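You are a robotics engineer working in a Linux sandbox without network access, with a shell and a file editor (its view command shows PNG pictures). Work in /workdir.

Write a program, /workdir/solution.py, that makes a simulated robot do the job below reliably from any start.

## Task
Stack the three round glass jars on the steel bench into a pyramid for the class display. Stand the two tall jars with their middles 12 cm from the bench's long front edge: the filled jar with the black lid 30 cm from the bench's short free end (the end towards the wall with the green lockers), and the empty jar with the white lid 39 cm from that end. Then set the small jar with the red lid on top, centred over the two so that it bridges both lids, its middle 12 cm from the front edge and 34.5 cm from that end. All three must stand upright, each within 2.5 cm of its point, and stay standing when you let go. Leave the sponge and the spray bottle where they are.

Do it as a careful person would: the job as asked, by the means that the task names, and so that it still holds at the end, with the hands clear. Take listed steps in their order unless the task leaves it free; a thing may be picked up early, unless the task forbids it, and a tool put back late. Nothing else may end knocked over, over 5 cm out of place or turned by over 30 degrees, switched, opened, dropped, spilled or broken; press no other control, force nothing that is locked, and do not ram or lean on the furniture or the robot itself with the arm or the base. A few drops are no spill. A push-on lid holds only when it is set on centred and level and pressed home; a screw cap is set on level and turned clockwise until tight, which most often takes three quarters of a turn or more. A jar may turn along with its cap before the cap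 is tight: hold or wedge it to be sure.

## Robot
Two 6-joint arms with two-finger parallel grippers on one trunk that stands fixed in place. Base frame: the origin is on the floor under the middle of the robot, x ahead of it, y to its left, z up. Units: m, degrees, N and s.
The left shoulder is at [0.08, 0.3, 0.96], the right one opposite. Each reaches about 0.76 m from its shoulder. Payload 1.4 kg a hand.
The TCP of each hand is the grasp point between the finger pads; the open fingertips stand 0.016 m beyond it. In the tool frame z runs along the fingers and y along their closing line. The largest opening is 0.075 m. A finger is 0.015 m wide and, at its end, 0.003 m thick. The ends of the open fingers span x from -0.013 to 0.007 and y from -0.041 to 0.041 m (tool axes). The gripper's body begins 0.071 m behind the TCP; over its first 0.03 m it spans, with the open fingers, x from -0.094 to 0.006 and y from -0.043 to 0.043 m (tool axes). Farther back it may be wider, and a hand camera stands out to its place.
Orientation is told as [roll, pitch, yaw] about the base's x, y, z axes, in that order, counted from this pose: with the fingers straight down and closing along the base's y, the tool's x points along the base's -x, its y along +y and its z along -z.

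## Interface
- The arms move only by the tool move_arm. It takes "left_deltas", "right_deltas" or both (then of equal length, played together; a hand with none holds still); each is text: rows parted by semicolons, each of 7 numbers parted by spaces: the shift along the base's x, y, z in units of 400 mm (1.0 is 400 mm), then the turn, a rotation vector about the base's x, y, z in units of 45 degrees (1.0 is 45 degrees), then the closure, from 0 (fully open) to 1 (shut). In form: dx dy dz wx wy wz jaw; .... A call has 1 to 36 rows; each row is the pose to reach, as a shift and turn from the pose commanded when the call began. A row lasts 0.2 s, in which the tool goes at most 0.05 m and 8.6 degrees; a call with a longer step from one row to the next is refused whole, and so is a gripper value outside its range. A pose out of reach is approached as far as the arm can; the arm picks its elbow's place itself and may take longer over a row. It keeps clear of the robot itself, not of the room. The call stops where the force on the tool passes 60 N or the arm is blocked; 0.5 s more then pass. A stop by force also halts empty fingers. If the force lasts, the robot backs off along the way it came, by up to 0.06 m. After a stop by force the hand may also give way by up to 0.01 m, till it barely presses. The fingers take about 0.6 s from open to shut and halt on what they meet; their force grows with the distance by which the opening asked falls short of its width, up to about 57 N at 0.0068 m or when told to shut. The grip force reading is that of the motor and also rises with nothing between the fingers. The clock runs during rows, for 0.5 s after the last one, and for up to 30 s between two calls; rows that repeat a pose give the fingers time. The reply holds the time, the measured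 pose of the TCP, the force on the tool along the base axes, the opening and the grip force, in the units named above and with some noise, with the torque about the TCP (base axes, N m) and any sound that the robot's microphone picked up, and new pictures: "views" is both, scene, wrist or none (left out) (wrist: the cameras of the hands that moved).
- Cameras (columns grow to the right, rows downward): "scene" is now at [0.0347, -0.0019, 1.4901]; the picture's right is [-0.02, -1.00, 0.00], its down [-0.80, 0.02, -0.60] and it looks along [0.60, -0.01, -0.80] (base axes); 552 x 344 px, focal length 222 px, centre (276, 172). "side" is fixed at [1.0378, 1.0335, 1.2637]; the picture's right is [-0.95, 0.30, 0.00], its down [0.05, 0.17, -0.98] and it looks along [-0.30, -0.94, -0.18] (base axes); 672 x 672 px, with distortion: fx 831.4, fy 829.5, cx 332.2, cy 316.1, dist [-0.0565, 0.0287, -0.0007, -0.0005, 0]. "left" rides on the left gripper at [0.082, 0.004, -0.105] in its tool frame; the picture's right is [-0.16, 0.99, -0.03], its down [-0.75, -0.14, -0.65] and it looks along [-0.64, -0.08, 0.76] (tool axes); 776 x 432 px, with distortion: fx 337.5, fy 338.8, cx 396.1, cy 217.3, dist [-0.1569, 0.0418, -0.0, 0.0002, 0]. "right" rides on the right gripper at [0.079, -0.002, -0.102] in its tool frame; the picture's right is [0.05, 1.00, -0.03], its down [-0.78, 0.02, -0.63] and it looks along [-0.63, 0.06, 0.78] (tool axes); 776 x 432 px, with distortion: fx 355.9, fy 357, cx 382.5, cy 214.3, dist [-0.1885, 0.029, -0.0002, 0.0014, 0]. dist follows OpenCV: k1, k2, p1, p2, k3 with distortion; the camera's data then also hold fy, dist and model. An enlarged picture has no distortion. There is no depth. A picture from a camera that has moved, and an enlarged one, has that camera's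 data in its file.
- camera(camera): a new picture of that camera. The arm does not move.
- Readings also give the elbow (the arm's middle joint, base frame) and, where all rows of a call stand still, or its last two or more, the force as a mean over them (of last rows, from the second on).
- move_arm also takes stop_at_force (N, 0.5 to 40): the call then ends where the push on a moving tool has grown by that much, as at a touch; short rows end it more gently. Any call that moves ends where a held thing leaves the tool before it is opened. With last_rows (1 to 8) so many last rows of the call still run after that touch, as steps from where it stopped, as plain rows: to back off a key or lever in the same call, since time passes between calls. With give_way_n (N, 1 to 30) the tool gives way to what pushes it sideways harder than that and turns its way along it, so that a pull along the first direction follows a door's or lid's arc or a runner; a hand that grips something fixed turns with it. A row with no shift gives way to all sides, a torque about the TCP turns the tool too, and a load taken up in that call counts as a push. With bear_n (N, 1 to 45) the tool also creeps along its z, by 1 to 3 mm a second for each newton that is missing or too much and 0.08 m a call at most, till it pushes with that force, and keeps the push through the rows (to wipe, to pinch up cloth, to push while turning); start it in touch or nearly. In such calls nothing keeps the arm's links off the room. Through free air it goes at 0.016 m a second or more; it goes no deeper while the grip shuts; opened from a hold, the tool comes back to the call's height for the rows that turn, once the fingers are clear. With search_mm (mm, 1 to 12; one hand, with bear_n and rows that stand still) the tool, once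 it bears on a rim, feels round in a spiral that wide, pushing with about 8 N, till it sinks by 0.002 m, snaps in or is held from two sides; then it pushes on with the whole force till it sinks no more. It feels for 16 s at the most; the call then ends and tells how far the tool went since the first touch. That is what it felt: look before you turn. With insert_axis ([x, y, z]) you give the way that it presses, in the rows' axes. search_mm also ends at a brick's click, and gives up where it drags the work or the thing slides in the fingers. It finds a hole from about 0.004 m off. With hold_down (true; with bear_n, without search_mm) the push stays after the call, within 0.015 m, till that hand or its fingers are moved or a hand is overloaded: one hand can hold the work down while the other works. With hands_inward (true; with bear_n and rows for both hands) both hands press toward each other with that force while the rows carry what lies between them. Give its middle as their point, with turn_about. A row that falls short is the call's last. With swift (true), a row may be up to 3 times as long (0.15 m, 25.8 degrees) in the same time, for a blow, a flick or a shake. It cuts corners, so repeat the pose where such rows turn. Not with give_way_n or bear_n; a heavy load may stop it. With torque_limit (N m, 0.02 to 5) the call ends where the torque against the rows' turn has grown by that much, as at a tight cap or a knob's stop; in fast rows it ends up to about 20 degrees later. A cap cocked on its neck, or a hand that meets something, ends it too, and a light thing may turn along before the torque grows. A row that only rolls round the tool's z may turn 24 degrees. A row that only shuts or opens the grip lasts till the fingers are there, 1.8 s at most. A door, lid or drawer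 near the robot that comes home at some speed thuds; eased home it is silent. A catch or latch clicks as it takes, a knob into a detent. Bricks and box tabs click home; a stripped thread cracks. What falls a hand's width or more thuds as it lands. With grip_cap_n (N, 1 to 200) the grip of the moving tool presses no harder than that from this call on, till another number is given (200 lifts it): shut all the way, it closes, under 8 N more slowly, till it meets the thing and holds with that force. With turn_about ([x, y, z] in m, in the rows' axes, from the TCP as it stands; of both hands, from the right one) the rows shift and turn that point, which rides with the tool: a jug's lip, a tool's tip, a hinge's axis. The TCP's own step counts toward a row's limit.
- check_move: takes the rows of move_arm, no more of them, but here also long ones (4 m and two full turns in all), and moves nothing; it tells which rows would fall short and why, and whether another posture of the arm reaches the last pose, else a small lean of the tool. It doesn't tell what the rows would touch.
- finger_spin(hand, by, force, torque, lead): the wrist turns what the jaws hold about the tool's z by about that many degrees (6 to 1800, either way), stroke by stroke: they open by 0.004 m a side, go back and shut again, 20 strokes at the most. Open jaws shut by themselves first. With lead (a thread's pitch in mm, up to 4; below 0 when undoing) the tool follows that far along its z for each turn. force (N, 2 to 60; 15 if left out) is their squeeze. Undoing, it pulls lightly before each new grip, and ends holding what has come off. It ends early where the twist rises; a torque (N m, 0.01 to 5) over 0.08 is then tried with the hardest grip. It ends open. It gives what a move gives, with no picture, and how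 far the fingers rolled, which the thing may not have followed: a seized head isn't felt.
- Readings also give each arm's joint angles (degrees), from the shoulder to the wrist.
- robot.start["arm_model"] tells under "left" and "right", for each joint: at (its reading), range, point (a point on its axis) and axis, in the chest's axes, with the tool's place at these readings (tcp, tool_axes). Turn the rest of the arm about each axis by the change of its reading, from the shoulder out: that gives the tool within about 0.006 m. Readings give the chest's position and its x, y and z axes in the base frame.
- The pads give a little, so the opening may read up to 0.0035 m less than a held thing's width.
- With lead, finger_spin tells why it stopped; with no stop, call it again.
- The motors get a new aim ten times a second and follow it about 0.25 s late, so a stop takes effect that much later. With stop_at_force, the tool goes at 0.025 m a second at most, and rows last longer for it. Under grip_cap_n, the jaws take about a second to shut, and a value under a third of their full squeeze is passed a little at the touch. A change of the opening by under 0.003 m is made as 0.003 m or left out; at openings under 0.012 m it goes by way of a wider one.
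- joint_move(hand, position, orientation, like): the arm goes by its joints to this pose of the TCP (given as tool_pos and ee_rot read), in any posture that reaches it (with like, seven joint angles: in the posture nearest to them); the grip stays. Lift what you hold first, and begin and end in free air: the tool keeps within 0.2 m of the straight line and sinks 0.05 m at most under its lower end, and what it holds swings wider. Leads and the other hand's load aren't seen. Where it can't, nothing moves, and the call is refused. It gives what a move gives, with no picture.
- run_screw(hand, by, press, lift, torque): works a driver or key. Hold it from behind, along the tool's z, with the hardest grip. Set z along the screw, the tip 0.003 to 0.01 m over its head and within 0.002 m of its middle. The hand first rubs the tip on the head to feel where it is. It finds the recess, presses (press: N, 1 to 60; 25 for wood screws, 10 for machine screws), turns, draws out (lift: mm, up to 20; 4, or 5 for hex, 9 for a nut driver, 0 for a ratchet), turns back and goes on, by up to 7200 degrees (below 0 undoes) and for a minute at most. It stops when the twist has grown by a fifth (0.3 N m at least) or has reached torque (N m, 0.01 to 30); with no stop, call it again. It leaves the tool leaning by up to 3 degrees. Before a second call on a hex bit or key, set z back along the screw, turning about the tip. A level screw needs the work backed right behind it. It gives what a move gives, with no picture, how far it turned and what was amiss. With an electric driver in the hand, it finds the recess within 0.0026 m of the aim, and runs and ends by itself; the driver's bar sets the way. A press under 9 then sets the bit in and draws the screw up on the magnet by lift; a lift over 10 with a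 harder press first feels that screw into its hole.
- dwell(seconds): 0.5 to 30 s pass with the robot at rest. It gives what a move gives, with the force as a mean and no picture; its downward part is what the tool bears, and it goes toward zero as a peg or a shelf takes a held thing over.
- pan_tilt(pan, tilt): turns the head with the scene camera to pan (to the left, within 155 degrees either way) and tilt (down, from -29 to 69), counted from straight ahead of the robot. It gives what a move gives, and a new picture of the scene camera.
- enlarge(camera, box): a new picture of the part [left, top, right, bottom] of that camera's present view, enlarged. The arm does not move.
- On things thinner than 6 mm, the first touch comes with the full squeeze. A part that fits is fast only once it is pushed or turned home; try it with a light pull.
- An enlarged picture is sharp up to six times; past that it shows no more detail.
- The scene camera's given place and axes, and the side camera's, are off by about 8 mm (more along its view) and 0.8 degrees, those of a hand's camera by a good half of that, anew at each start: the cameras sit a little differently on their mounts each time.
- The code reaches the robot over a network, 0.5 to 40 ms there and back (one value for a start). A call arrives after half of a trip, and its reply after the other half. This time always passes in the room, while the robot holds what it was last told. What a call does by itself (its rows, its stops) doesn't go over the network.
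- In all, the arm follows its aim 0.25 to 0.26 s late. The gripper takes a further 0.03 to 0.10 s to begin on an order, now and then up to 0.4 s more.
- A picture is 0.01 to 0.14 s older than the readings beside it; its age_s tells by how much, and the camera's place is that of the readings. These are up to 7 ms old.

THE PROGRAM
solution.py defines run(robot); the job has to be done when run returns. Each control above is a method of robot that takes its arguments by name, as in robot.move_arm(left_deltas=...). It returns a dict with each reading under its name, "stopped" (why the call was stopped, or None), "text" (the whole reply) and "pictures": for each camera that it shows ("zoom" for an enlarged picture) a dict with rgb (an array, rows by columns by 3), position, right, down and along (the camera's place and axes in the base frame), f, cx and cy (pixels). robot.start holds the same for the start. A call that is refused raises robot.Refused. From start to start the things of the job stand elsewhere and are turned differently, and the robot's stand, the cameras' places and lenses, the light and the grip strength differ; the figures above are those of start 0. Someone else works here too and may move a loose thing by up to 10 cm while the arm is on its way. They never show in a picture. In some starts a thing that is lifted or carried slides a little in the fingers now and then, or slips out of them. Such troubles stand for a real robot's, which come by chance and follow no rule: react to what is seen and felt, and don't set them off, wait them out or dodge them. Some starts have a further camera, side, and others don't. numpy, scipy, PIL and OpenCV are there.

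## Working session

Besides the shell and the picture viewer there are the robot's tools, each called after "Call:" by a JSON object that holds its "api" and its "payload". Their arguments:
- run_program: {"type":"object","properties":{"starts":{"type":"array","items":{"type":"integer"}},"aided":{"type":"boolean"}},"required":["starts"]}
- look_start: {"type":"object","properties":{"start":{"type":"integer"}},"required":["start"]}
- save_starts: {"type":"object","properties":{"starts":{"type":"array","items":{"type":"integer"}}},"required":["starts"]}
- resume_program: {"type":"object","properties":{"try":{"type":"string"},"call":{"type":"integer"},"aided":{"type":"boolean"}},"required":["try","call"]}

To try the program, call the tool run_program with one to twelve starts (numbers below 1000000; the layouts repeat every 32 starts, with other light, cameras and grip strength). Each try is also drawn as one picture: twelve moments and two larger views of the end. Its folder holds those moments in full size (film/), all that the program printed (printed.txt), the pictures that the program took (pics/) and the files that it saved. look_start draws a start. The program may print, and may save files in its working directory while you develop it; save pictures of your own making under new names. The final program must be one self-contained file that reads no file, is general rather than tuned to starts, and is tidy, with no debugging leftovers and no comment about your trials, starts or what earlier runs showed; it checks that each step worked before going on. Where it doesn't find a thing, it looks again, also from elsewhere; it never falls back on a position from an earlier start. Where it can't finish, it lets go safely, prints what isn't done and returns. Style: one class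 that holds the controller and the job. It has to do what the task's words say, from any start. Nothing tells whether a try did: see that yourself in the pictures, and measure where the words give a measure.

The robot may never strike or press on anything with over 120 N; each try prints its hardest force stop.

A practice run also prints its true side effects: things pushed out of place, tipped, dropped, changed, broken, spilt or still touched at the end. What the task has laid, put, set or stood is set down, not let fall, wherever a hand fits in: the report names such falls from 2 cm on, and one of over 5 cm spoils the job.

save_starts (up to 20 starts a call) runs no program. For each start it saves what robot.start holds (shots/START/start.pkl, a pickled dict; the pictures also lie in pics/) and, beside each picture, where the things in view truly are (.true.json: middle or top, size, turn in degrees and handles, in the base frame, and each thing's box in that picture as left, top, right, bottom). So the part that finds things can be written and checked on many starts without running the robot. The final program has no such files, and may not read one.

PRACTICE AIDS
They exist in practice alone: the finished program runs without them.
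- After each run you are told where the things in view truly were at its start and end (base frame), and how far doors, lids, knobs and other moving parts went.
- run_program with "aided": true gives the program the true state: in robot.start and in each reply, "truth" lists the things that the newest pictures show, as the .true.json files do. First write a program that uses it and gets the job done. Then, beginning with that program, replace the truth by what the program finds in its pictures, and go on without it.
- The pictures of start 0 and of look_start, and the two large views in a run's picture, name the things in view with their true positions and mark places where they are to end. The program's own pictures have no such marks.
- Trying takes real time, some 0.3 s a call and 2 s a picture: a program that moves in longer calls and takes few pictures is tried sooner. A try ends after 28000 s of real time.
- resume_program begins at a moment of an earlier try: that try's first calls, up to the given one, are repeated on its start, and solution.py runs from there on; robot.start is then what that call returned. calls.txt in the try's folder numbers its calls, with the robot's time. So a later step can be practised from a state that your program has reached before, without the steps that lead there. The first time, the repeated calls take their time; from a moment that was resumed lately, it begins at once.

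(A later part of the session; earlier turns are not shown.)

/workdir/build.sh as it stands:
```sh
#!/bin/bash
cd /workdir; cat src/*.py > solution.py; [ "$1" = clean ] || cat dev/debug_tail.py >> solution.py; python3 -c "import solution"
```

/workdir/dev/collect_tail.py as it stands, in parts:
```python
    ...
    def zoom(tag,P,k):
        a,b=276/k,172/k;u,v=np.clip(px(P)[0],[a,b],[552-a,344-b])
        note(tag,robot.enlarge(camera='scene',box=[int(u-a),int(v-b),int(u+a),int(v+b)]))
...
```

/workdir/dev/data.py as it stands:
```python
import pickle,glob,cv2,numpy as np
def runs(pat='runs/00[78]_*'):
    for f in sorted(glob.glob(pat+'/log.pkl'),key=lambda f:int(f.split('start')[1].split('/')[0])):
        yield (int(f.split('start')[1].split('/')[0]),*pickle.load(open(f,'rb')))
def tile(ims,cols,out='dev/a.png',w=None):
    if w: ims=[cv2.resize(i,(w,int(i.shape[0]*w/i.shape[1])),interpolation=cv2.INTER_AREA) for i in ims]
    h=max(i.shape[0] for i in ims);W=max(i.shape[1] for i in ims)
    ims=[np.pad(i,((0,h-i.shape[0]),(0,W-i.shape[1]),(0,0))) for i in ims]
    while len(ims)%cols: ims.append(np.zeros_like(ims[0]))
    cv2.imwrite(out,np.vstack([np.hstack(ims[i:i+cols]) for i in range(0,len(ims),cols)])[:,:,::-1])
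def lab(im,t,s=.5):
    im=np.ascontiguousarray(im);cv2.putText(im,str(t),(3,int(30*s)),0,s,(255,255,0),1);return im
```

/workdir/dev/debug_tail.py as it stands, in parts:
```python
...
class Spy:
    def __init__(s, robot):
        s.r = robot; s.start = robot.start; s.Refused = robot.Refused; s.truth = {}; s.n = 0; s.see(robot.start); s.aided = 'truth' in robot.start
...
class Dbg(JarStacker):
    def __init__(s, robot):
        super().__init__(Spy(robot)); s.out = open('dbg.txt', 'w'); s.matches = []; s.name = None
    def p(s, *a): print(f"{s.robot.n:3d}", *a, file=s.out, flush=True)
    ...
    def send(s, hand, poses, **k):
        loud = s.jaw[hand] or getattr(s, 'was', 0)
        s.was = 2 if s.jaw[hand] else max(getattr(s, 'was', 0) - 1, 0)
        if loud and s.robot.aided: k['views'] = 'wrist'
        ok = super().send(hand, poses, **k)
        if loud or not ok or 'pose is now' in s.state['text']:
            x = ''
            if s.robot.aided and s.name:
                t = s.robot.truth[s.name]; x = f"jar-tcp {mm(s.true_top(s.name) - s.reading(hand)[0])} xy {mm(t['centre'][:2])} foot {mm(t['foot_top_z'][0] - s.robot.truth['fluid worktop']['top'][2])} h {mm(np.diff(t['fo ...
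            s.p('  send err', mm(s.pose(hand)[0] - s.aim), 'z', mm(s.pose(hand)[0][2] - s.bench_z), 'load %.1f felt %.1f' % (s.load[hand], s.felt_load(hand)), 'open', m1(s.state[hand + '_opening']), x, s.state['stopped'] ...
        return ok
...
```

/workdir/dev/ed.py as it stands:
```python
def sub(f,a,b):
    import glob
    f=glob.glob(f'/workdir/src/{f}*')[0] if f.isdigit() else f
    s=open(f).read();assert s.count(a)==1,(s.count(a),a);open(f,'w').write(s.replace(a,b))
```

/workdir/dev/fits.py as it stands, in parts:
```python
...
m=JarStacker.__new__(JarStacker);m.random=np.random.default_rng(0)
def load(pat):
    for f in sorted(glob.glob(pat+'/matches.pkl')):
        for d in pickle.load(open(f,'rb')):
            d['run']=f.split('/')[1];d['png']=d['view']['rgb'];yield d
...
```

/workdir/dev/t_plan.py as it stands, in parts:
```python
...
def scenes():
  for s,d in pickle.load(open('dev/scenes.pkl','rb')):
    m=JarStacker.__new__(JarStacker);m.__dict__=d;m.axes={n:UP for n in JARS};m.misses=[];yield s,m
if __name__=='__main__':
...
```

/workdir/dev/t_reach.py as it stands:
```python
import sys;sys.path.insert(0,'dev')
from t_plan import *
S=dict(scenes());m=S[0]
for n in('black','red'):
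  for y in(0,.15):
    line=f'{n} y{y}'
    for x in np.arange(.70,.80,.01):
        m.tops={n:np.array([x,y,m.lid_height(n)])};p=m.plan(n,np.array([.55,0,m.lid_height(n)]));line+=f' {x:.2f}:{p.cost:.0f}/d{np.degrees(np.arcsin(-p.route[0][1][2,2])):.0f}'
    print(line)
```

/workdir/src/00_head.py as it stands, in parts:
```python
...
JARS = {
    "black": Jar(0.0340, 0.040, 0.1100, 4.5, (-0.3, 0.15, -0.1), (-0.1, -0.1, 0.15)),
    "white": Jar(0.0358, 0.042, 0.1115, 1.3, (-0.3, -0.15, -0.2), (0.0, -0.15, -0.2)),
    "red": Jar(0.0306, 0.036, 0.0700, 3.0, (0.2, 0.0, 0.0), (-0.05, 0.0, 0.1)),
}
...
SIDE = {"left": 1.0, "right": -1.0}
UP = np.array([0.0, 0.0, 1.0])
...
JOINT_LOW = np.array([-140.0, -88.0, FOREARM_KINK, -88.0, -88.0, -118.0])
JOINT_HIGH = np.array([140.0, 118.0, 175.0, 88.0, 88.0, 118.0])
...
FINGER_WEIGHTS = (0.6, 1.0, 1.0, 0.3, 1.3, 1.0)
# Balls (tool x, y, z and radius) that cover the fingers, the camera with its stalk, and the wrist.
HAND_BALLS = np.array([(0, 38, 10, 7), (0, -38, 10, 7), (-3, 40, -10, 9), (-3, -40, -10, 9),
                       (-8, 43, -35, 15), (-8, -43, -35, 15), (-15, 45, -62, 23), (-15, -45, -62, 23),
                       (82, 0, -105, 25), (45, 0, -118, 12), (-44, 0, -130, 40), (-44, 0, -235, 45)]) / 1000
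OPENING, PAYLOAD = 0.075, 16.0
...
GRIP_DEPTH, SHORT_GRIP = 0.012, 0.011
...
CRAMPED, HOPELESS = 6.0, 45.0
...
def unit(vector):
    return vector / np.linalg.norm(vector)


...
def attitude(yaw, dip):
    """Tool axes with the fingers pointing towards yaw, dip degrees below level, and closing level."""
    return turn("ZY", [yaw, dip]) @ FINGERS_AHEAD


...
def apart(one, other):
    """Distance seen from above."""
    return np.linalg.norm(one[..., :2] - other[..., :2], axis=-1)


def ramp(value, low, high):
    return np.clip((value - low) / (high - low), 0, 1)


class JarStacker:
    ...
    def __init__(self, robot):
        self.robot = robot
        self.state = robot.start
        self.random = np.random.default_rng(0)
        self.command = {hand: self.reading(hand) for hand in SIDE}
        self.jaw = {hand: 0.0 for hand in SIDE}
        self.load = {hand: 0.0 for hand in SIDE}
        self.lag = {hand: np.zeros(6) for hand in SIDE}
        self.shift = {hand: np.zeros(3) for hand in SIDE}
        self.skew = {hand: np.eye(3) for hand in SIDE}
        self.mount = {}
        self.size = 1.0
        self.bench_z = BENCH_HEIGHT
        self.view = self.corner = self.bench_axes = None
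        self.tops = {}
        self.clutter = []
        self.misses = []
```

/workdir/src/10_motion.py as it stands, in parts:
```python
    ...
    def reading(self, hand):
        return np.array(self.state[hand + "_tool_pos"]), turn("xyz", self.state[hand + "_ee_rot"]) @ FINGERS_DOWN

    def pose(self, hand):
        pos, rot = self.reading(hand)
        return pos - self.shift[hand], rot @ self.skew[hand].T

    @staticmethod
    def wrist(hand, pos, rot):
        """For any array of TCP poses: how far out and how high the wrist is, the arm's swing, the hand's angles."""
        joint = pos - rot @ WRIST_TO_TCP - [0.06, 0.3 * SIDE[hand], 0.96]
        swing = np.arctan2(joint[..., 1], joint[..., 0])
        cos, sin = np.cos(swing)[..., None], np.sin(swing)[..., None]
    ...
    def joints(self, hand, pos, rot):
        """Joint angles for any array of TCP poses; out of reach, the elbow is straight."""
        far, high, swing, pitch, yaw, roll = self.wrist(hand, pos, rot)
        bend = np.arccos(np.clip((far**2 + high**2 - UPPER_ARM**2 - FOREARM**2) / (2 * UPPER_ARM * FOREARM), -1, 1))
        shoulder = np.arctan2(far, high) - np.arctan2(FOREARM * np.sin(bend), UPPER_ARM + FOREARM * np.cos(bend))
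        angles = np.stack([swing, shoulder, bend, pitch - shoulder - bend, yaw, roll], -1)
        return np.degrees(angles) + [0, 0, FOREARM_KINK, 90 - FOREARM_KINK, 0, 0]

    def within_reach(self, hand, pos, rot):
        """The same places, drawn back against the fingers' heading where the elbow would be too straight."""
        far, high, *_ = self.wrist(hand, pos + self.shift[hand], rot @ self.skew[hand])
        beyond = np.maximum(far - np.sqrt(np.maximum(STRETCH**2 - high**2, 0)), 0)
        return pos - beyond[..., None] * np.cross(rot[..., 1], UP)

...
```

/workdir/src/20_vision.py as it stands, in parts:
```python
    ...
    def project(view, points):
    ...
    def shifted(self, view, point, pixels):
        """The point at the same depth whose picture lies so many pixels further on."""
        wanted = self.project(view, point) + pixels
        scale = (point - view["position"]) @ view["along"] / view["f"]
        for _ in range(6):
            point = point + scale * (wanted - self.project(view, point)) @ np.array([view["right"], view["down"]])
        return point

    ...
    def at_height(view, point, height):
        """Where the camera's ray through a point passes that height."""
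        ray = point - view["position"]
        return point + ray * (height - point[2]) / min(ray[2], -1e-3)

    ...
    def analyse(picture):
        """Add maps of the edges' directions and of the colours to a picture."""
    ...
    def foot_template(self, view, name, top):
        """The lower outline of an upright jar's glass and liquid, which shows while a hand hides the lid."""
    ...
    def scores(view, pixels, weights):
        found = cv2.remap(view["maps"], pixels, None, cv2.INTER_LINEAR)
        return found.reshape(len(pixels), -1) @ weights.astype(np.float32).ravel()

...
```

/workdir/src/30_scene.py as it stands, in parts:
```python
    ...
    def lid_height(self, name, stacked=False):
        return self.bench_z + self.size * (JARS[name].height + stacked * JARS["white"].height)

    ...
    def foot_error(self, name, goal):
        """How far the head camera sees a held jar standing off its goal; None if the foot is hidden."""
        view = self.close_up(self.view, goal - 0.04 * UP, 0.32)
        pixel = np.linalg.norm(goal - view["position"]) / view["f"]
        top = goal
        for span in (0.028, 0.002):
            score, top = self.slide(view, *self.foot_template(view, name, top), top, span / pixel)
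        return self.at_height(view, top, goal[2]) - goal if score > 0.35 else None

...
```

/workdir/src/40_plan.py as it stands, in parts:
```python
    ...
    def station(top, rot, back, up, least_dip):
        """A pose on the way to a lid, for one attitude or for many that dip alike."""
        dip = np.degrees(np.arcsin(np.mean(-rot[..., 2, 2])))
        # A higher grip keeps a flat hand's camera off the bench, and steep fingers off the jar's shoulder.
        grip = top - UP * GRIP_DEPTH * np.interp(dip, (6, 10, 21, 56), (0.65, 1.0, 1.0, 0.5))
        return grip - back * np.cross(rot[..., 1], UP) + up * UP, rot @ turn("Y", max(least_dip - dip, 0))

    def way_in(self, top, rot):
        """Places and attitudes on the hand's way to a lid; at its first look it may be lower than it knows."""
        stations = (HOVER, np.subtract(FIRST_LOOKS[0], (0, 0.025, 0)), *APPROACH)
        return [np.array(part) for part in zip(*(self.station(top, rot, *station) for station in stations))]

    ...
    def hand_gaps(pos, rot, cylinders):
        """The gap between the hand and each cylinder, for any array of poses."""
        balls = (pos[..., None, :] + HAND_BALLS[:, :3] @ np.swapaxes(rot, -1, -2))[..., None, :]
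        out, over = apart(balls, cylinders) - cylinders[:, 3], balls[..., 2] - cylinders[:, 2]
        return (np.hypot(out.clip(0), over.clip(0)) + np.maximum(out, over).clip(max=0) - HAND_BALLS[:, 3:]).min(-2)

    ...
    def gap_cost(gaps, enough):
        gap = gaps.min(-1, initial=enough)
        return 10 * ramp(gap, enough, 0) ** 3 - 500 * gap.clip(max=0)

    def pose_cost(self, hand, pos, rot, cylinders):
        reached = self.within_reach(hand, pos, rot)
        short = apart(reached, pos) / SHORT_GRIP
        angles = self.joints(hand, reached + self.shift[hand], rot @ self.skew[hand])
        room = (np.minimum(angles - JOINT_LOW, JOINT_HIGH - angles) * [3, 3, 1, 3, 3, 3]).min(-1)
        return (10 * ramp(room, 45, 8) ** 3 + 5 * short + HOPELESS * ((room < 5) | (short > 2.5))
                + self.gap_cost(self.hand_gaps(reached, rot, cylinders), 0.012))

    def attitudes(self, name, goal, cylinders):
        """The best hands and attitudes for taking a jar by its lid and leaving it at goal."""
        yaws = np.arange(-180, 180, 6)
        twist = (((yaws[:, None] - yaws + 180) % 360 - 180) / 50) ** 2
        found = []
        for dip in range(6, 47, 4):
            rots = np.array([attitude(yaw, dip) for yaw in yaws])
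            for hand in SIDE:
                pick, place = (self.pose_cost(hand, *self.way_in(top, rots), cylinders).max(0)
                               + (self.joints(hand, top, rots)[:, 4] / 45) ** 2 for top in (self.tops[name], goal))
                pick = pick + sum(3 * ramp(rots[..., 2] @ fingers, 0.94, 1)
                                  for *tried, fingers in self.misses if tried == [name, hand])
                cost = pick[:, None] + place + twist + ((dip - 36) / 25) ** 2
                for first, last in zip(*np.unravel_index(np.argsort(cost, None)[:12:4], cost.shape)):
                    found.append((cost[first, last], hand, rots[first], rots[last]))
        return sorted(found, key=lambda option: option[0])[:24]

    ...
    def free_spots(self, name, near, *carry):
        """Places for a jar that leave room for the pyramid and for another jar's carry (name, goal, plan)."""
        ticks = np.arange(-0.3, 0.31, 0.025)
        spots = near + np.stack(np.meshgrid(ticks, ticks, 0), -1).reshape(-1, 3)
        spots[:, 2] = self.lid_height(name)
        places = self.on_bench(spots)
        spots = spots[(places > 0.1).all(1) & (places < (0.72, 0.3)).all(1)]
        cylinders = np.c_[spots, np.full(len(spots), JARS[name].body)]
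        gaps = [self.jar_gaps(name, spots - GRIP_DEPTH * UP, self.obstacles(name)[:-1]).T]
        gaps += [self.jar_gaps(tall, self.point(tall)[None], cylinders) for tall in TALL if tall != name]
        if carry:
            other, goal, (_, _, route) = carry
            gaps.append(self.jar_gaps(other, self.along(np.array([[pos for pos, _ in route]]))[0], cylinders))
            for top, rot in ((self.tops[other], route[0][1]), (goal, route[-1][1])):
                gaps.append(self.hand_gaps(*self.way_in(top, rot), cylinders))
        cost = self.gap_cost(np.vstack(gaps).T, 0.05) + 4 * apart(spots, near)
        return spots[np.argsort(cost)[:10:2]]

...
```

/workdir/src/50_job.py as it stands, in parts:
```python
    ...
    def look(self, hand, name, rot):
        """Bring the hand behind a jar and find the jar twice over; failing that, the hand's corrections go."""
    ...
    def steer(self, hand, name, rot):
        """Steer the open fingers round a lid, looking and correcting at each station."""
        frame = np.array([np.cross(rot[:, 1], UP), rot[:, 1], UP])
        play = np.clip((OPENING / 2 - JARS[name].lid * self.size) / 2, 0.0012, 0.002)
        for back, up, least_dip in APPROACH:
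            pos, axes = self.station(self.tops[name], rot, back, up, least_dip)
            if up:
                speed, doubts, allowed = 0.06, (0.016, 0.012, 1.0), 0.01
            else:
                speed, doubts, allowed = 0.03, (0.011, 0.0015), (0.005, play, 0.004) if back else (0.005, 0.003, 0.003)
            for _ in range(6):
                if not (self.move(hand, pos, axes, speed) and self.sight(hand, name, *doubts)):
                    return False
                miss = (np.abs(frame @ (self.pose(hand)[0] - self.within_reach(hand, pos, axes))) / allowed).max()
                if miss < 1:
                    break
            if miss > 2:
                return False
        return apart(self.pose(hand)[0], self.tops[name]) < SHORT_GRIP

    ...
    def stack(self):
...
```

```bash
cd /workdir && cat > dev/t_foot2.py <<'EOF'
import sys,re,json;sys.path.insert(0,'dev')
from fits import *
def cases(pats,names=('white',)):
 for pat in pats:
  for f in sorted(glob.glob(pat+'/dbg.txt')):
    R=f[:-8];L=open(R+'/calls.txt').readlines();calls=[int(l.split()[0]) for l in L if 'enlarge' in l];off=55 if '022' in R else 0
    pics=sorted(glob.glob(R+'/pics/*zoom.png'),key=lambda p:int(p.split('/')[-1].split('_')[0]))
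    Z=dict(zip([c-off for c in calls if c>off],pics));M=list(load(R));pend=None
    for l in open(f):
        c=int(l.split()[0]) if l.split()[0].isdigit() else 0
        if 'CARRY' in l: name=l.split()[2];info=l.split()[5][0]+l.split()[9];pend=None
        if 'TOUCH' in l and name in names: pend=c
        if 'left the tool' in l: pend=None
        if 'SURVEY' in l and pend:
            c=pend;pend=None
            v=json.load(open(Z[c][:-3]+'json'));v['rgb']=cv2.imread(Z[c])[...,::-1].copy()
            b=[d for d in M if d['call']>15 and d['name']=='black' and 'dist' not in d['view']][0];m.size=b['size'];m.bench_z=b['guess'][2]-JARS['black'].height*m.size
            a=[d for d in M if d['call']>c and d['name']==name and 'dist' not in d['view'] and d['a'][0]>.02][0]
            o=[d for d in M if d['call']>c and d['name']=='black' and 'dist' not in d['view'] and d['a'][0]>.02][0]
            if a['r'][0]>.36: yield dict(tag=R[6:8]+'_'+R[14:]+':%d '%c+info,name=name,v=v,t=m.at_height(m.analyse(v),a['r'][1],m.lid_height(name,name=='red')),size=m.size,black=m.at_height(m.analyse(v),o['r'][1],m.lid_height('black')))
if __name__=='__main__':
  C=list(cases(['runs/016*','runs/017*','runs/019*','runs/02*']));pickle.dump(C,open('dev/feet.pkl','wb'))
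  out=[];ims=[]
  for c in C:
    v=m.analyse(c['v']);t=c['t'];m.size=c['size']
    P,W=m.foot_template(v,c['name'],t);px=v['f']/np.linalg.norm(t-v['position'])
    st=np.arange(-50,51.);sh=np.stack(np.meshgrid(st,st),-1).reshape(-1,1,2).astype(np.float32);S=m.scores(v,m.project(v,P)+sh,W);b=sh[S.argmax(),0]
    o=S[np.linalg.norm(sh[:,0]-b,axis=1)>.006*px].max();e=(m.at_height(v,m.shifted(v,t,b),t[2])-t)*1e3
    out.append((S.max(),f"{c['tag']} {S.max()*100:.0f}/{o*100:.0f} {e[0]:.0f},{e[1]:.0f}"))
    im=cv2.resize(v['rgb'],None,fx=1.3,fy=1.3,interpolation=cv2.INTER_CUBIC)
    for u in (m.project(v,P[:58:4])+.5)*1.3: cv2.circle(im,(int(u[0]),int(u[1])),1,(255,0,0),-1);u=u+1.3*b;cv2.circle(im,(int(u[0]),int(u[1])),1,(0,0,255),-1)
    u=m.project(v,P).mean(0)*1.3;ims.append((S.max()+.08*c['tag'].startswith('22'),lab(cv2.getRectSubPix(im,(320,260),(float(u[0]),float(u[1])-30)),c['tag'])))
  tile([i for _,i in sorted(ims,key=lambda x:x[0])[:12]],4)
  print(' | '.join(x for _,x in sorted(out)))
EOF
python3 dev/t_foot2.py; grep -n "def tile" -A6 dev/data.py
```

```text
20_110:113 r18 21/18 -14,-5 | 17_75:133 r14 24/19 2,3 | 20_111:104 l22 27/19 2,-2 | 22_106:447 l38 28/20 -10,1 | 22_106:1110 l34 30/17 -12,-1 | 20_109:166 r14 30/27 -2,-8 | 16_13:104 r14 30/29 2,-2 | 22_106:915 l38 30/20 -2,-4 | 22_106:702 l38 30/23 -10,1 | 22_106:357 l34 31/20 -5,-3 | 22_106:533 l30 31/17 1,-2 | 22_106:618 l38 31/22 -6,-3 | 22_106:805 l38 32/21 -7,-1 | 22_106:271 l38 32/21 -8,-5 | 22_106:1028 l34 33/23 -6,-1 | 22_106:1326 l34 33/19 -4,-1 | 22_106:1673 l34 33/21 1,-2 | 16_11:133 r14 34/16 3,2 | 19_100:79 l26 34/18 2,-1 | 17_75:182 l22 34/13 2,1 | 22_106:163 l22 35/21 23,-12 | 22_106:1209 l34 36/21 -5,-1 | 20_107:130 l10 38/13 10,-1 | 17_19:95 l30 39/22 -1,1 | 16_43:133 r18 40/20 -1,1 | 20_107:225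 l34 40/17 5,-1 | 20_104:97 r26 43/15 3,1 | 20_113:104 l30 45/22 1,-1 | 19_99:82 l26 47/22 1,-3 | 19_96:106 l18 51/22 -0,1 | 17_18:103 l30 52/25 2,0 | 16_14:109 l30 55/24 -2,-1 | 20_105:90 l38 57/30 -1,1 | 17_37:115 l34 57/22 1,-0 | 17_16:99 l22 57/32 4,0 | 20_103:83 l38 59/28 -2,0 | 20_102:100 l30 60/31 5,-3 | 20_111:147 l38 62/32 -1,1 | 19_97:107 l30 62/25 0,0 | 20_112:147 l26 64/24 1,-0 | 19_101:95 l38 65/27 1,1 | 19_100:152 l38 68/29 0,1 | 16_13:150 l34 68/30 1,0 | 20_108:91 l38 68/29 -2,1 | 17_34:92 l38 74/34 -1,1 | 19_98:77 l38 74/31 -1,1
5:def tile(ims,cols,out='dev/a.png',w=None):
6-    if w: ims=[cv2.resize(i,(w,int(i.shape[0]*w/i.shape[1])),interpolation=cv2.INTER_AREA) for i in ims]
7-    h=max(i.shape[0] for i in ims);W=max(i.shape[1] for i in ims)
8-    ims=[np.pad(i,((0,h-i.shape[0]),(0,W-i.shape[1]),(0,0))) for i in ims]
9-    while len(ims)%cols: ims.append(np.zeros_like(ims[0]))
10-    cv2.imwrite(out,np.vstack([np.hstack(ims[i:i+cols]) for i in range(0,len(ims),cols)])[:,:,::-1])
11-def lab(im,t,s=.5):
```

View /workdir/dev/a.png

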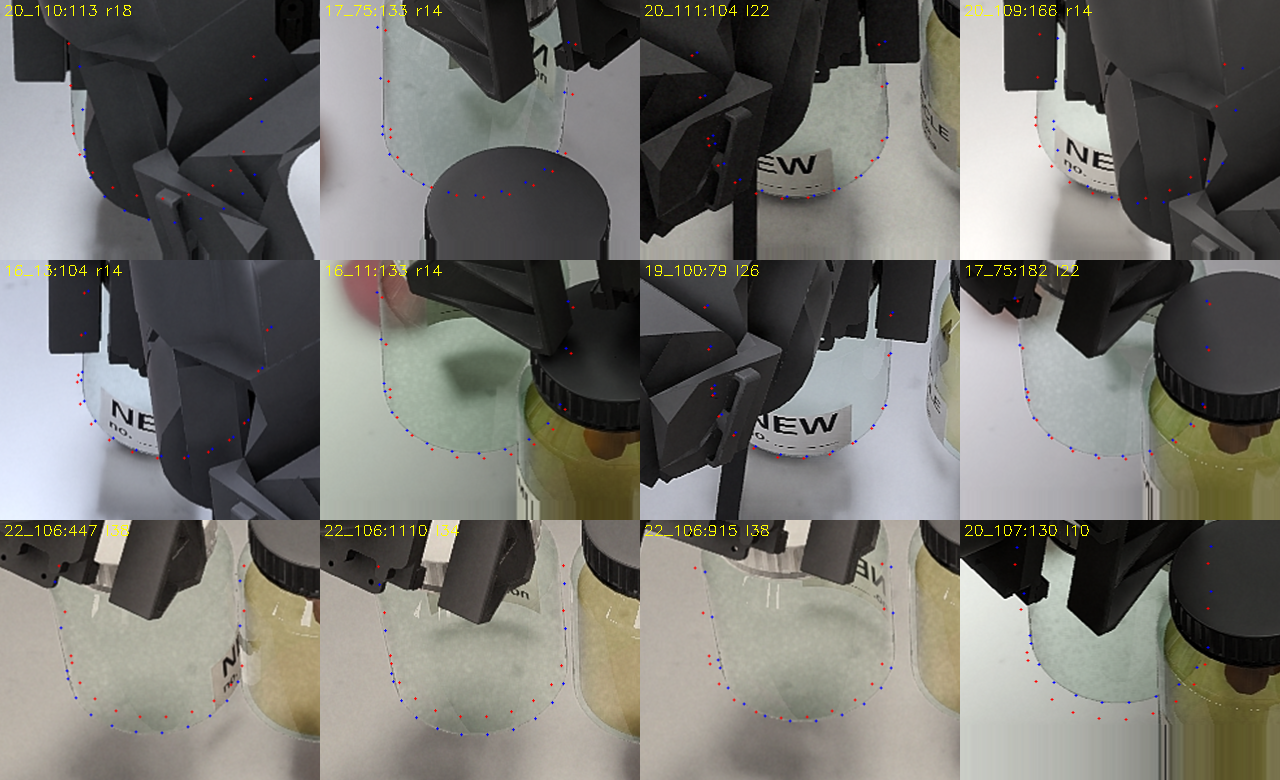

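```bash
cd /workdir && cat > /tmp/c.py <<'EOF'
import sys,re,json;sys.path.insert(0,'dev')
from fits import *
ims=[];xs=[]
for s in range(20):
    d=pickle.load(open(f'shots/{s}/start.pkl','rb'));m.state=d
    for h in SIDE:
        pos,rot=m.reading(h);c=(np.array(d['pictures'][h]['position'])-pos)@rot;xs.append(c)
        for cam in ('side',):
            if cam not in d['pictures']: continue
            v=m.analyse(d['pictures'][cam]);p=pos+rot@c;u=m.project(v,p);H,W=v['rgb'].shape[:2]
            if not(30<u[0]<W-30 and 30<u[1]<H-30): continue
            ray=unit(p-v['position'])@rot;k=4000*((p-v['position'])@v['along'])/v['f']
            im=cv2.warpAffine(v['rgb'],np.array([[k,0,160-k*u[0]],[0,k,160-k*u[1]]]),(320,320),flags=cv2.INTER_CUBIC)
            for a in np.arange(-30,31,10):
                q=(m.project(v,p+rot[:,0]*a/1e3)-u)*k+160;cv2.circle(im,(int(q[0]),int(q[1])),2,(255,0,0) if a>0 else (0,255,0) if a==0 else (0,0,255),-1)
            ims.append((abs(ray[1]),lab(im,f'{s} {h} {ray.round(2)}')))
xs=np.array(xs)*1e3;print(xs.min(0),xs.max(0))
tile([i for _,i in sorted(ims,key=lambda x:-x[0])[:4]],4)
EOF
python3 /tmp/c.py
```

```text
[  77.24362847  -14.38063986 -108.8287114 ] [  89.80305915   12.95852184 -101.71226398]
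```

View /workdir/dev/a.png

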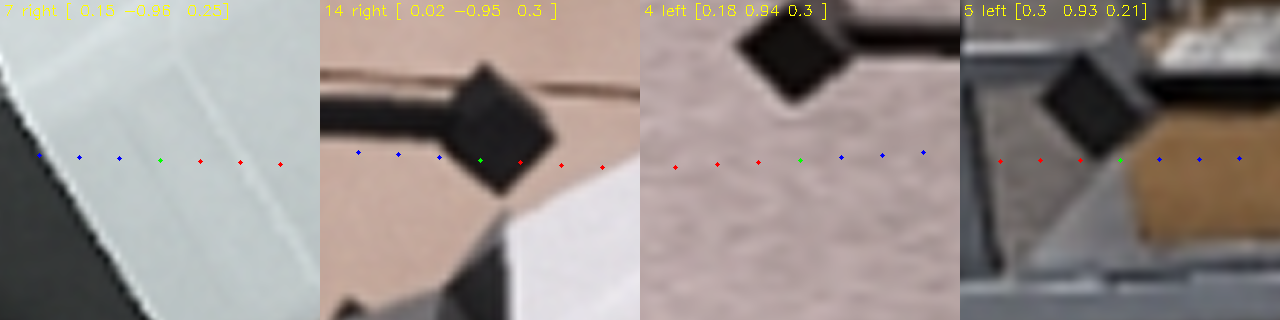

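```bash
cd /workdir && cat > /tmp/e.py <<'EOF'
import sys; sys.path.insert(0,'dev')
from ed import sub
sub('00','cover the fingers, the camera with its stalk, and the wrist.',"cover the fingers, the camera's stalk and the wrist.")
sub('00','(82, 0, -105, 25), (45, 0, -118, 12),','(35, 0, -118, 12), (60, 0, -118, 12),')
sub('00','''        self.mount = {}
''','''        self.balls = {hand: np.vstack([HAND_BALLS, self.camera_ball(hand)]) for hand in SIDE}
        self.mount = {}
''')
sub('10','''    @staticmethod
    def wrist(''','''    def camera_ball(self, hand):
        """The ball (tool x, y, z and radius) round the hand's camera, wherever its bracket holds it."""
        camera, (pos, rot) = self.state["pictures"][hand], self.reading(hand)
        return [*(camera["position"] - 0.011 * np.array(camera["along"]) - pos) @ rot, 0.018]

    @staticmethod
    def wrist(''')
sub('40','''    @staticmethod
    def hand_gaps(pos, rot, cylinders):
        """The gap between the hand and each cylinder, for any array of poses."""
        balls = (pos[..., None, :] + HAND_BALLS[:, :3] @ np.swapaxes(rot, -1, -2))[..., None, :]
''','''    def hand_gaps(self, hand, pos, rot, cylinders):
        """The gap between the hand and each cylinder, for any array of poses."""
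        middles, radii = np.hsplit(self.balls[hand], [3])
        balls = (pos[..., None, :] + middles @ np.swapaxes(rot, -1, -2))[..., None, :]
''')
sub('40','- HAND_BALLS[:, 3:]).min(-2)','- radii).min(-2)')
sub('40','self.hand_gaps(reached, rot, cylinders)','self.hand_gaps(hand, reached, rot, cylinders)')
sub('40','other, goal, (_, _, route) = carry','other, goal, (_, hand, route) = carry')
sub('40','self.hand_gaps(*self.way_in(top, rot), cylinders)','self.hand_gaps(hand, *self.way_in(top, rot), cylinders)')
sub('40','+ 5 * short +','+ 4 * short**2 +')
sub('40','(6, 10, 21, 56), (0.65, 1.0, 1.0, 0.5)','(2, 10, 21, 56), (0.5, 1.0, 1.0, 0.5)')
sub('40','range(6, 47, 4)','range(2, 47, 4)')
sub('30','- goal if score > 0.35 else None','- goal if score > (0.24 if name == "white" else 0.35) else None')
sub('dev/debug_tail.py','''        super().__init__(Spy(robot));''','''        spy = Spy(robot)
        if robot.start['t'] > 0:
            for h in SIDE: spy.joint_move(hand=h, position=[.3, .4 * SIDE[h], 1.12], orientation=[0, -30, 0])
            pics = {h: spy.camera(camera=h)['pictures'][h] for h in SIDE}; spy.start = dict(spy.dwell(seconds=.5), pictures=pics)
        super().__init__(spy);''')
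sub('dev/t_plan.py',"m.axes={n:UP for n in JARS};","m.balls={h:np.vstack([HAND_BALLS,[.089,0,-.1135,.018]]) for h in SIDE};")
EOF
python3 /tmp/e.py && ./build.sh && python3 dev/t_reach.py && python3 - <<'EOF'
import sys;sys.path.insert(0,'/workdir/dev')
from fits import *
print(m.joints('left',np.array([.24,.42,1.12]),attitude(25,50)).round())
EOF
sed -n '42,49p' runs/021_start106/calls.txt
```

```text
black y0 0.70:1/d14 0.71:1/d14 0.72:2/d10 0.73:2/d10 0.74:5/d10 0.75:9/d6 0.76:18/d6 0.77:27/d6 0.78:44/d6 0.79:69/d2 0.80:191/d2
black y0.15 0.70:1/d30 0.71:1/d26 0.72:1/d22 0.73:1/d22 0.74:1/d18 0.75:1/d14 0.76:1/d14 0.77:2/d10 0.78:3/d10 0.79:6/d10 0.80:12/d6
red y0 0.70:4/d26 0.71:12/d26 0.72:21/d26 0.73:37/d18 0.74:46/d14 0.75:55/d14 0.76:64/d14 0.77:81/d10 0.78:98/d6 0.79:116/d2 0.80:189/d2
red y0.15 0.70:0/d30 0.71:1/d30 0.72:1/d26 0.73:1/d26 0.74:1/d26 0.75:4/d26 0.76:12/d26 0.77:22/d26 0.78:38/d18 0.79:48/d14 0.80:57/d14
[ 38. -30.  99.  72.  -8.  10.]
42 62.2 s move_arm
43 64.0 s move_arm
44 67.7 s move_arm
45 68.7 s pan_tilt
46 68.7 s enlarge
47 68.9 s enlarge
48 69.3 s enlarge
49 69.4 s enlarge
```

```bash
cd /workdir && cat > /tmp/e.py <<'EOF'
import sys; sys.path.insert(0,'dev')
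from ed import sub
s=open('src/40_plan.py').read()
a=s.index('    def pose_cost(');b=s.index('    def attitudes(')
s=s[:a]+'''    def pose_cost(self, hand, pos, rot, cylinders):
        """The cost of any array of poses, for coming near the joints' limits and near things."""
        pos = self.within_reach(hand, pos, rot)
        angles = self.joints(hand, pos + self.shift[hand], rot @ self.skew[hand])
        room = (np.minimum(angles - JOINT_LOW, JOINT_HIGH - angles) * [3, 3, 1, 3, 3, 3]).min(-1)
        gaps = self.hand_gaps(hand, pos, rot, cylinders)
        return 10 * ramp(room, 45, 8) ** 3 + HOPELESS * (room < 5) + self.gap_cost(gaps, 0.012)

    def grip_cost(self, hand, top, rots, cylinders):
        """The cost of each attitude for coming in on a lid; one just out of reach is still worth a look."""
        pos, axes = self.way_in(top, rots)
        short = apart(self.within_reach(hand, pos[-1], rots), pos[-1]) / SHORT_GRIP
        return (self.pose_cost(hand, pos, axes, cylinders).max(0) + (self.joints(hand, top, rots)[:, 4] / 45) ** 2
                + np.interp(short, (0.0, 0.8, 1.0, 1.7, 2.0), (0, 1, 20, 22, HOPELESS)))

'''+s[b:]
open('src/40_plan.py','w').write(s)
sub('40','''                pick, place = (self.pose_cost(hand, *self.way_in(top, rots), cylinders).max(0)
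                               + (self.joints(hand, top, rots)[:, 4] / 45) ** 2 for top in (self.tops[name], goal))
''','''                pick, place = (self.grip_cost(hand, top, rots, cylinders) for top in (self.tops[name], goal))
''')
sub('50','''                miss = (np.abs(frame @ (self.pose(hand)[0] - self.within_reach(hand, pos, axes))) / allowed).max()
''','''                miss = np.abs(frame @ (self.pose(hand)[0] - self.within_reach(hand, pos, axes)) / allowed).max()
''')
EOF
python3 /tmp/e.py && ./build.sh && sed -i 's/np.arange(.70,.80,.01)/np.arange(.73,.80,.005)/; s/x:.2f/x:.3f/; s/for y in(0,.15)/for y in(0,)/' dev/t_reach.py && python3 dev/t_reach.py
```

```text
black y0 0.730:2/d10 0.735:3/d10 0.740:5/d10 0.745:7/d6 0.750:9/d6 0.755:13/d6 0.760:16/d10 0.765:20/d6 0.770:21/d6 0.775:37/d2 0.780:41/d6 0.785:58/d2 0.790:60/d34 0.795:60/d34 0.800:60/d34
red y0 0.730:36/d22 0.735:36/d22 0.740:45/d18 0.745:46/d18 0.750:52/d18 0.755:56/d14 0.760:58/d14 0.765:60/d34 0.770:60/d34 0.775:60/d34 0.780:60/d34 0.785:60/d34 0.790:60/d34 0.795:60/d34 0.800:60/d34
```

Call:
{"api": "resume_program", "payload": {"try": "021_start106", "call": 45}}

```text
start 106: the program ran to its end; ended at 185 s after 88 calls; force stops 0; side effects: none; picture: runs/023_start106/film.png
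truly, at the start (base frame, m): specimen jar middle [0.722, 0.095, 0.959], turned 9.0 degrees; fluid worktop top [0.769, 0.167, 0.903], turned -85.0 degrees; screw-top jar middle [0.7, 0.208, 0.958], turned -1.0 degrees; specimen jar middle [0.541, 0.284, 0.939], turned 101.0 degrees; sponge middle [0.535, -0.147, 0.92]; fluid cupboard left door middle [0.444, 0.367, 0.492], turned to 0.0 degrees (shut 0.0, open 100.0); lid middle [0.7, 0.208, 1.009], turned -1.0 degrees
truly, at the end (base frame, m): specimen jar middle [0.808, 0.106, 0.959], turned 11.0 degrees; fluid worktop top [0.769, 0.167, 0.903], turned -85.0 degrees; screw-top jar middle [0.699, 0.331, 0.958], turned -4.0 degrees; specimen jar middle [0.541, 0.284, 0.939], turned 101.0 degrees; fluid pump outlet valve middle [0.581, 0.676, 1.127], turned to -0.0 degrees (shut 0.0, open 90.0)
truly, parts that move: fluid cupboard left door turns from 0 (shut) to 100 (open) degrees: 0 at the start, 0 to 0 on the way, 0 at the end; fluid pump outlet valve turns from 0 (shut) to 90 (open) degrees: -0 at the start, -0 to -0 on the way, -0 at the end; second disinfectant bottle trigger turns from 0 (shut) to 20 (open) degrees: -0 at the start, -0 to -0 on the way, -0 at the end
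Not done: the jar with the black lid is not seen standing at its point.
Not done: the jar with the white lid is not seen standing at its point.
Not done: the jar with the red lid is not seen standing at its point.
```

```bash
cd /workdir && dev/sum.sh runs/023*; grep -v -e zoom -e fingers runs/023_start106/dbg.txt | cut -c1-110 | sed 's/  */ /g; s/send err//; s/ open.*//' | awk 'NR<=16 || /sight|SURVEY|CARRY/'; python3 - <<'EOF'
import sys;sys.path.insert(0,'/workdir/dev')
from fits import *
for d in list(load('runs/023*'))[-3:]: print(d['name'],d['guess'].round(4))
EOF
```

```text
== 023_106 [b392,374 w502,277 r592,128] 13:w>627,289 L c25.1 d26 T-2,2 [w623,285] 56:b>300,120 L c42.4 d2 []
 13 SURVEY t79 size 1.011 black 392,374 red 592,128 white 502,277 clutter 3
 13 CARRY white to 627,289 left cost 25.1 dip 26 yaw [0, -6] via 502,277
 16 sight 0.50 rel 120.8,18.5,-62.1 shift 12.2,17.2,-2.3 skew [2.3 1.1] 
 18 sight 0.45 rel 105.2,-0.4,-55.9 shift 8.0,16.9,-1.6 skew [1.1 1.1] 
 20 sight 0.49 rel 65.1,2.2,-21.4 shift 7.5,16.0,-1.8 skew [2.7 0.3] 
 22 sight 0.45 rel 37.1,-0.8,0.8 shift 9.7,15.3,-0.5 skew [2.7 0.3] 
 24 sight 0.39 rel 20.0,1.6,-1.4 shift 9.6,15.6,-1.1 skew [2.7 0.3] 
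 26 sight 0.43 rel 19.0,1.1,-2.9 shift 9.2,16.2,-1.0 skew [2.7 0.3] 
 28 sight 0.44 rel 1.5,-0.3,0.6 shift 9.5,15.7,-0.7 skew [2.7 0.3] 
 30  -1,0,-1 z 100 load 0.0 felt 0.5
 31  0,-1,-0 z 102 load 1.3 felt 1.3
 32  0,1,-0 z 115 load 1.3 felt 1.6
 33  -1,-1,1 z 131 load 1.3 felt 1.9
 34  -0,2,0 z 131 load 1.3 felt 1.4
 35  -1,-2,-1 z 129 load 1.3 felt 1.4
 36  3,1,1 z 132 load 1.3 felt 2.2
 56 SURVEY t142 size 1.011 black 392,374 red 592,128 white 623,285 clutter 3
 56 CARRY black to 300,120 left cost 42.4 dip 2 yaw [-18, -30] via 392,374
 59 sight 0.65 rel 107.9,-3.5,-56.8 shift 1.6,13.9,1.4 skew [2. 1.2] 
 61 sight 0.63 rel 112.2,-0.6,-62.2 shift 2.0,12.9,0.4 skew [1.9 1.3] 
 63 sight 0.68 rel 69.1,-0.9,-26.0 shift 3.9,13.0,0.1 skew [1.8 2.4] 
 65 sight 0.44 rel 35.7,-1.1,1.8 shift 3.6,12.0,-1.6 skew [1.7 2.4] 
 67 sight 0.40 rel 37.0,2.5,2.8 shift 5.1,14.1,0.4 skew [1.7 2.4] 
 69 sight 0.41 rel 38.9,2.8,1.5 shift 6.9,17.2,0.8 skew [1.7 2.4] 
 71 sight 0.56 rel 33.8,-3.3,-8.7 shift 5.7,17.0,-0.9 skew [1.7 2.4] 
 73 sight 0.49 rel 34.3,-2.9,-3.3 shift 5.4,13.6,0.0 skew [1.7 2.4] 
 75 sight 0.48 rel 35.1,-0.8,-0.1 shift 4.9,13.1,-0.9 skew [1.7 2.4] 
 77 sight 0.49 rel 21.3,-0.6,-3.2 shift 5.6,13.3,-0.5 skew [1.7 2.4] 
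 79 sight 0.41 rel 14.5,2.3,-2.1 shift 3.0,15.9,3.0 skew [1.7 2.4] 
 81 sight 0.50 rel 17.3,2.0,-4.3 shift 3.8,18.8,2.0 skew [1.7 2.4] 
 88 SURVEY t185 size 1.011 black 392,374 red 592,128 white 623,285 clutter 3
red [0.5374 0.2682 0.9703]
black [0.8018 0.0926 1.0107]
white [0.6912 0.3143 1.0122]
```

```bash
cd /workdir && cat > /tmp/e.py <<'EOF'
import sys; sys.path.insert(0,'dev')
from ed import sub
sub('00','0.012, 0.011','0.012, 0.021')
sub('40','(0.0, 0.8, 1.0, 1.7, 2.0), (0, 1, 20, 22, HOPELESS)','(0.0, 0.8, 1.0, 1.35, 1.5), (0, 5, 22, 23, HOPELESS)')
EOF
python3 /tmp/e.py && ./build.sh && python3 dev/t_reach.py
```

```text
black y0 0.730:2/d10 0.735:3/d10 0.740:5/d10 0.745:7/d6 0.750:9/d6 0.755:13/d6 0.760:17/d10 0.765:19/d10 0.770:20/d10 0.775:23/d6 0.780:25/d6 0.785:41/d2 0.790:43/d6 0.795:59/d2 0.800:60/d34
red y0 0.730:19/d26 0.735:29/d26 0.740:37/d26 0.745:38/d26 0.750:48/d18 0.755:50/d18 0.760:58/d18 0.765:59/d14 0.770:60/d34 0.775:60/d34 0.780:60/d34 0.785:60/d34 0.790:60/d34 0.795:60/d34 0.800:60/d34
```

Call:
{"api": "resume_program", "payload": {"try": "021_start106", "call": 45}}

```text
start 106: the program ran to its end; ended at 374 s after 225 calls; force stops 0; side effects: none; picture: runs/024_start106/film.png
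truly, at the start (base frame, m): specimen jar middle [0.722, 0.095, 0.959], turned 9.0 degrees; fluid worktop top [0.769, 0.167, 0.903], turned -85.0 degrees; screw-top jar middle [0.7, 0.208, 0.958], turned -1.0 degrees; specimen jar middle [0.541, 0.284, 0.939], turned 101.0 degrees; sponge middle [0.535, -0.147, 0.92]; fluid cupboard left door middle [0.444, 0.367, 0.492], turned to 0.0 degrees (shut 0.0, open 100.0); lid middle [0.7, 0.208, 1.009], turned -1.0 degrees
truly, at the end (base frame, m): specimen jar middle [0.558, -0.009, 0.959], turned -2.0 degrees; fluid worktop top [0.769, 0.167, 0.903], turned -85.0 degrees; screw-top jar middle [0.55, 0.084, 0.958], turned -22.0 degrees; specimen jar middle [0.556, 0.038, 1.052], turned 89.0 degrees; fluid pump outlet valve middle [0.581, 0.676, 1.127], turned to -0.0 degrees (shut 0.0, open 90.0)
truly, parts that move: fluid cupboard left door turns from 0 (shut) to 100 (open) degrees: 0 at the start, 0 to 0 on the way, 0 at the end; fluid pump outlet valve turns from 0 (shut) to 90 (open) degrees: -0 at the start, -0 to -0 on the way, -0 at the end; second disinfectant bottle trigger turns from 0 (shut) to 20 (open) degrees: -0 at the start, -0 to -0 on the way, -0 at the end
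The pyramid stands.
```

```bash
cd /workdir && dev/sum.sh runs/024*; grep -v -e zoom -e fingers runs/024_start106/dbg.txt | awk '$1>=56 && $1<=118' | cut -c1-110 | sed 's/  */ /g; s/send err//'
```

```text
== 024_106 [b392,374 w502,277 r592,128] 13:w>627,289 L c23.2 d26 [] 25:w>627,289 L c42.1 d26 T2,3 [w629,287] 65:b>300,120 L c26.1 d2 97:slid 6.3 0.33 tilt 0.9 T3,6 T1,0 [b302,121] 127:w>394,121 L c1.0 d26 T1,10(0.38) T-0,-1(0.40) [w395,119] 182:r>351,120 L c1.3 d30 T-0,3 [w395,120 r348,122^]
 56  0,-0,0 z 103 load 0.0 felt -0.3 open 71.0 
 57  0,-0,0 z 103 load 0.0 felt -0.1 open 71.0 
 58  0,-1,-0 z 103 load 0.0 felt -0.2 open 75.1 
 59  2,1,1 z 123 load 0.0 felt -0.2 open 75.1 
 65 SURVEY t167 size 1.011 black 392,374 red 592,128 white 629,287 clutter 3
 65 CARRY black to 300,120 left cost 26.1 dip 2 yaw [-18, -30] via 392,374
 68 sight 0.60 rel 111.3,-6.4,-68.1 shift 2.1,14.8,0.4 skew [1.7 1.5] 
 70 sight 0.60 rel 114.3,-0.4,-67.6 shift 2.0,13.3,0.7 skew [1.6 1.7] 
 72 sight 0.64 rel 68.4,1.2,-32.3 shift 4.3,13.2,-0.3 skew [1.9 1.8] 
 74 sight 0.44 rel 34.2,-0.4,-4.4 shift 3.7,11.9,-2.4 skew [1.7 1.8] 
 76 sight 0.49 rel 19.9,1.5,-8.5 shift 5.1,13.7,-1.8 skew [1.7 1.8] 
 78 sight 0.43 rel 11.1,1.5,-2.1 shift 1.7,16.6,-0.5 skew [1.7 1.8] 
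 80 sight 0.41 rel 13.9,2.6,-3.0 shift 2.8,20.0,1.9 skew [1.7 1.8] 
 82  -14,2,-3 z 102 load 0.0 felt 0.4 open 67.5 
 83  1,-1,12 z 115 load 4.5 felt 4.1 open 67.5 
 84  -1,-2,7 z 111 load 4.1 felt 4.0 open 67.5 
 85  -0,-0,9 z 113 load 4.0 felt 3.9 open 67.5 
 86  -1,-3,11 z 115 load 3.9 felt 3.9 open 67.5 
 87  0,2,10 z 114 load 3.9 felt 3.9 open 67.5 
 88  0,-1,9 z 113 load 3.9 felt 3.8 open 67.5 
 89  -0,2,17 z 121 load 3.8 felt 4.2 open 67.5 
 90  0,-2,13 z 117 load 4.2 felt 3.9 open 67.2 
 91  1,2,8 z 112 load 3.9 felt 3.9 open 67.2 
 92  -3,0,2 z 119 load 3.9 felt 5.1 open 67.2 
 93  -17,6,-1 z 128 load 3.9 felt 4.3 open 67.2 
 94  -18,4,-1 z 128 load 3.9 felt 4.3 open 67.2 
 95  -18,7,0 z 130 load 3.9 felt 3.8 open 67.2 
 96  1,-2,4 z 133 load 3.9 felt 3.8 open 67.2 
 97 slippage 6.3 0.33 tilt 0.9
 98  1,-1,3 z 123 load 3.9 felt 4.1 open 67.2 
 99  3,-1,7 z 124 load 3.9 felt 3.5 open 67.2 
100  2,-1,0 z 112 load 3.9 felt 3.8 open 67.2 
101  2,-1,5 z 113 load 3.9 felt 3.9 open 67.2 
102  2,-2,4 z 108 load 3.9 felt 3.5 open 67.2 
103  1,-2,5 z 105 load 3.9 felt 3.0 open 67.2 
104  2,-2,9 z 105 load 3.9 felt 3.3 open 67.2 
105  3,0,4 z 107 load 3.9 felt 3.3 open 67.2 
106 TOUCH 0.49 3,6
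107  1,-0,2 z 124 load 3.9 felt 3.5 open 67.2 
108  1,-0,2 z 124 load 3.9 felt 3.6 open 67.2 
109  0,-1,1 z 120 load 3.9 felt 3.7 open 67.2 
110  3,1,2 z 117 load 3.9 felt 3.4 open 67.2 
111  2,-1,3 z 114 load 3.9 felt 3.8 open 67.2 
112  1,-2,2 z 109 load 3.9 felt 3.9 open 67.2 
113  3,1,4 z 106 load 3.9 felt 4.1 open 67.2 
114  2,-2,7 z 106 load 3.9 felt 3.5 open 67.2 
115  1,0,4 z 107 load 3.9 felt 3.5 open 67.2 
116 TOUCH 0.47 1,0
117  0,-0,-1 z 104 load 0.0 felt 0.2 open 67.2 
118  0,-1,-1 z 104 load 0.0 felt 0.1 open 67.8 
```

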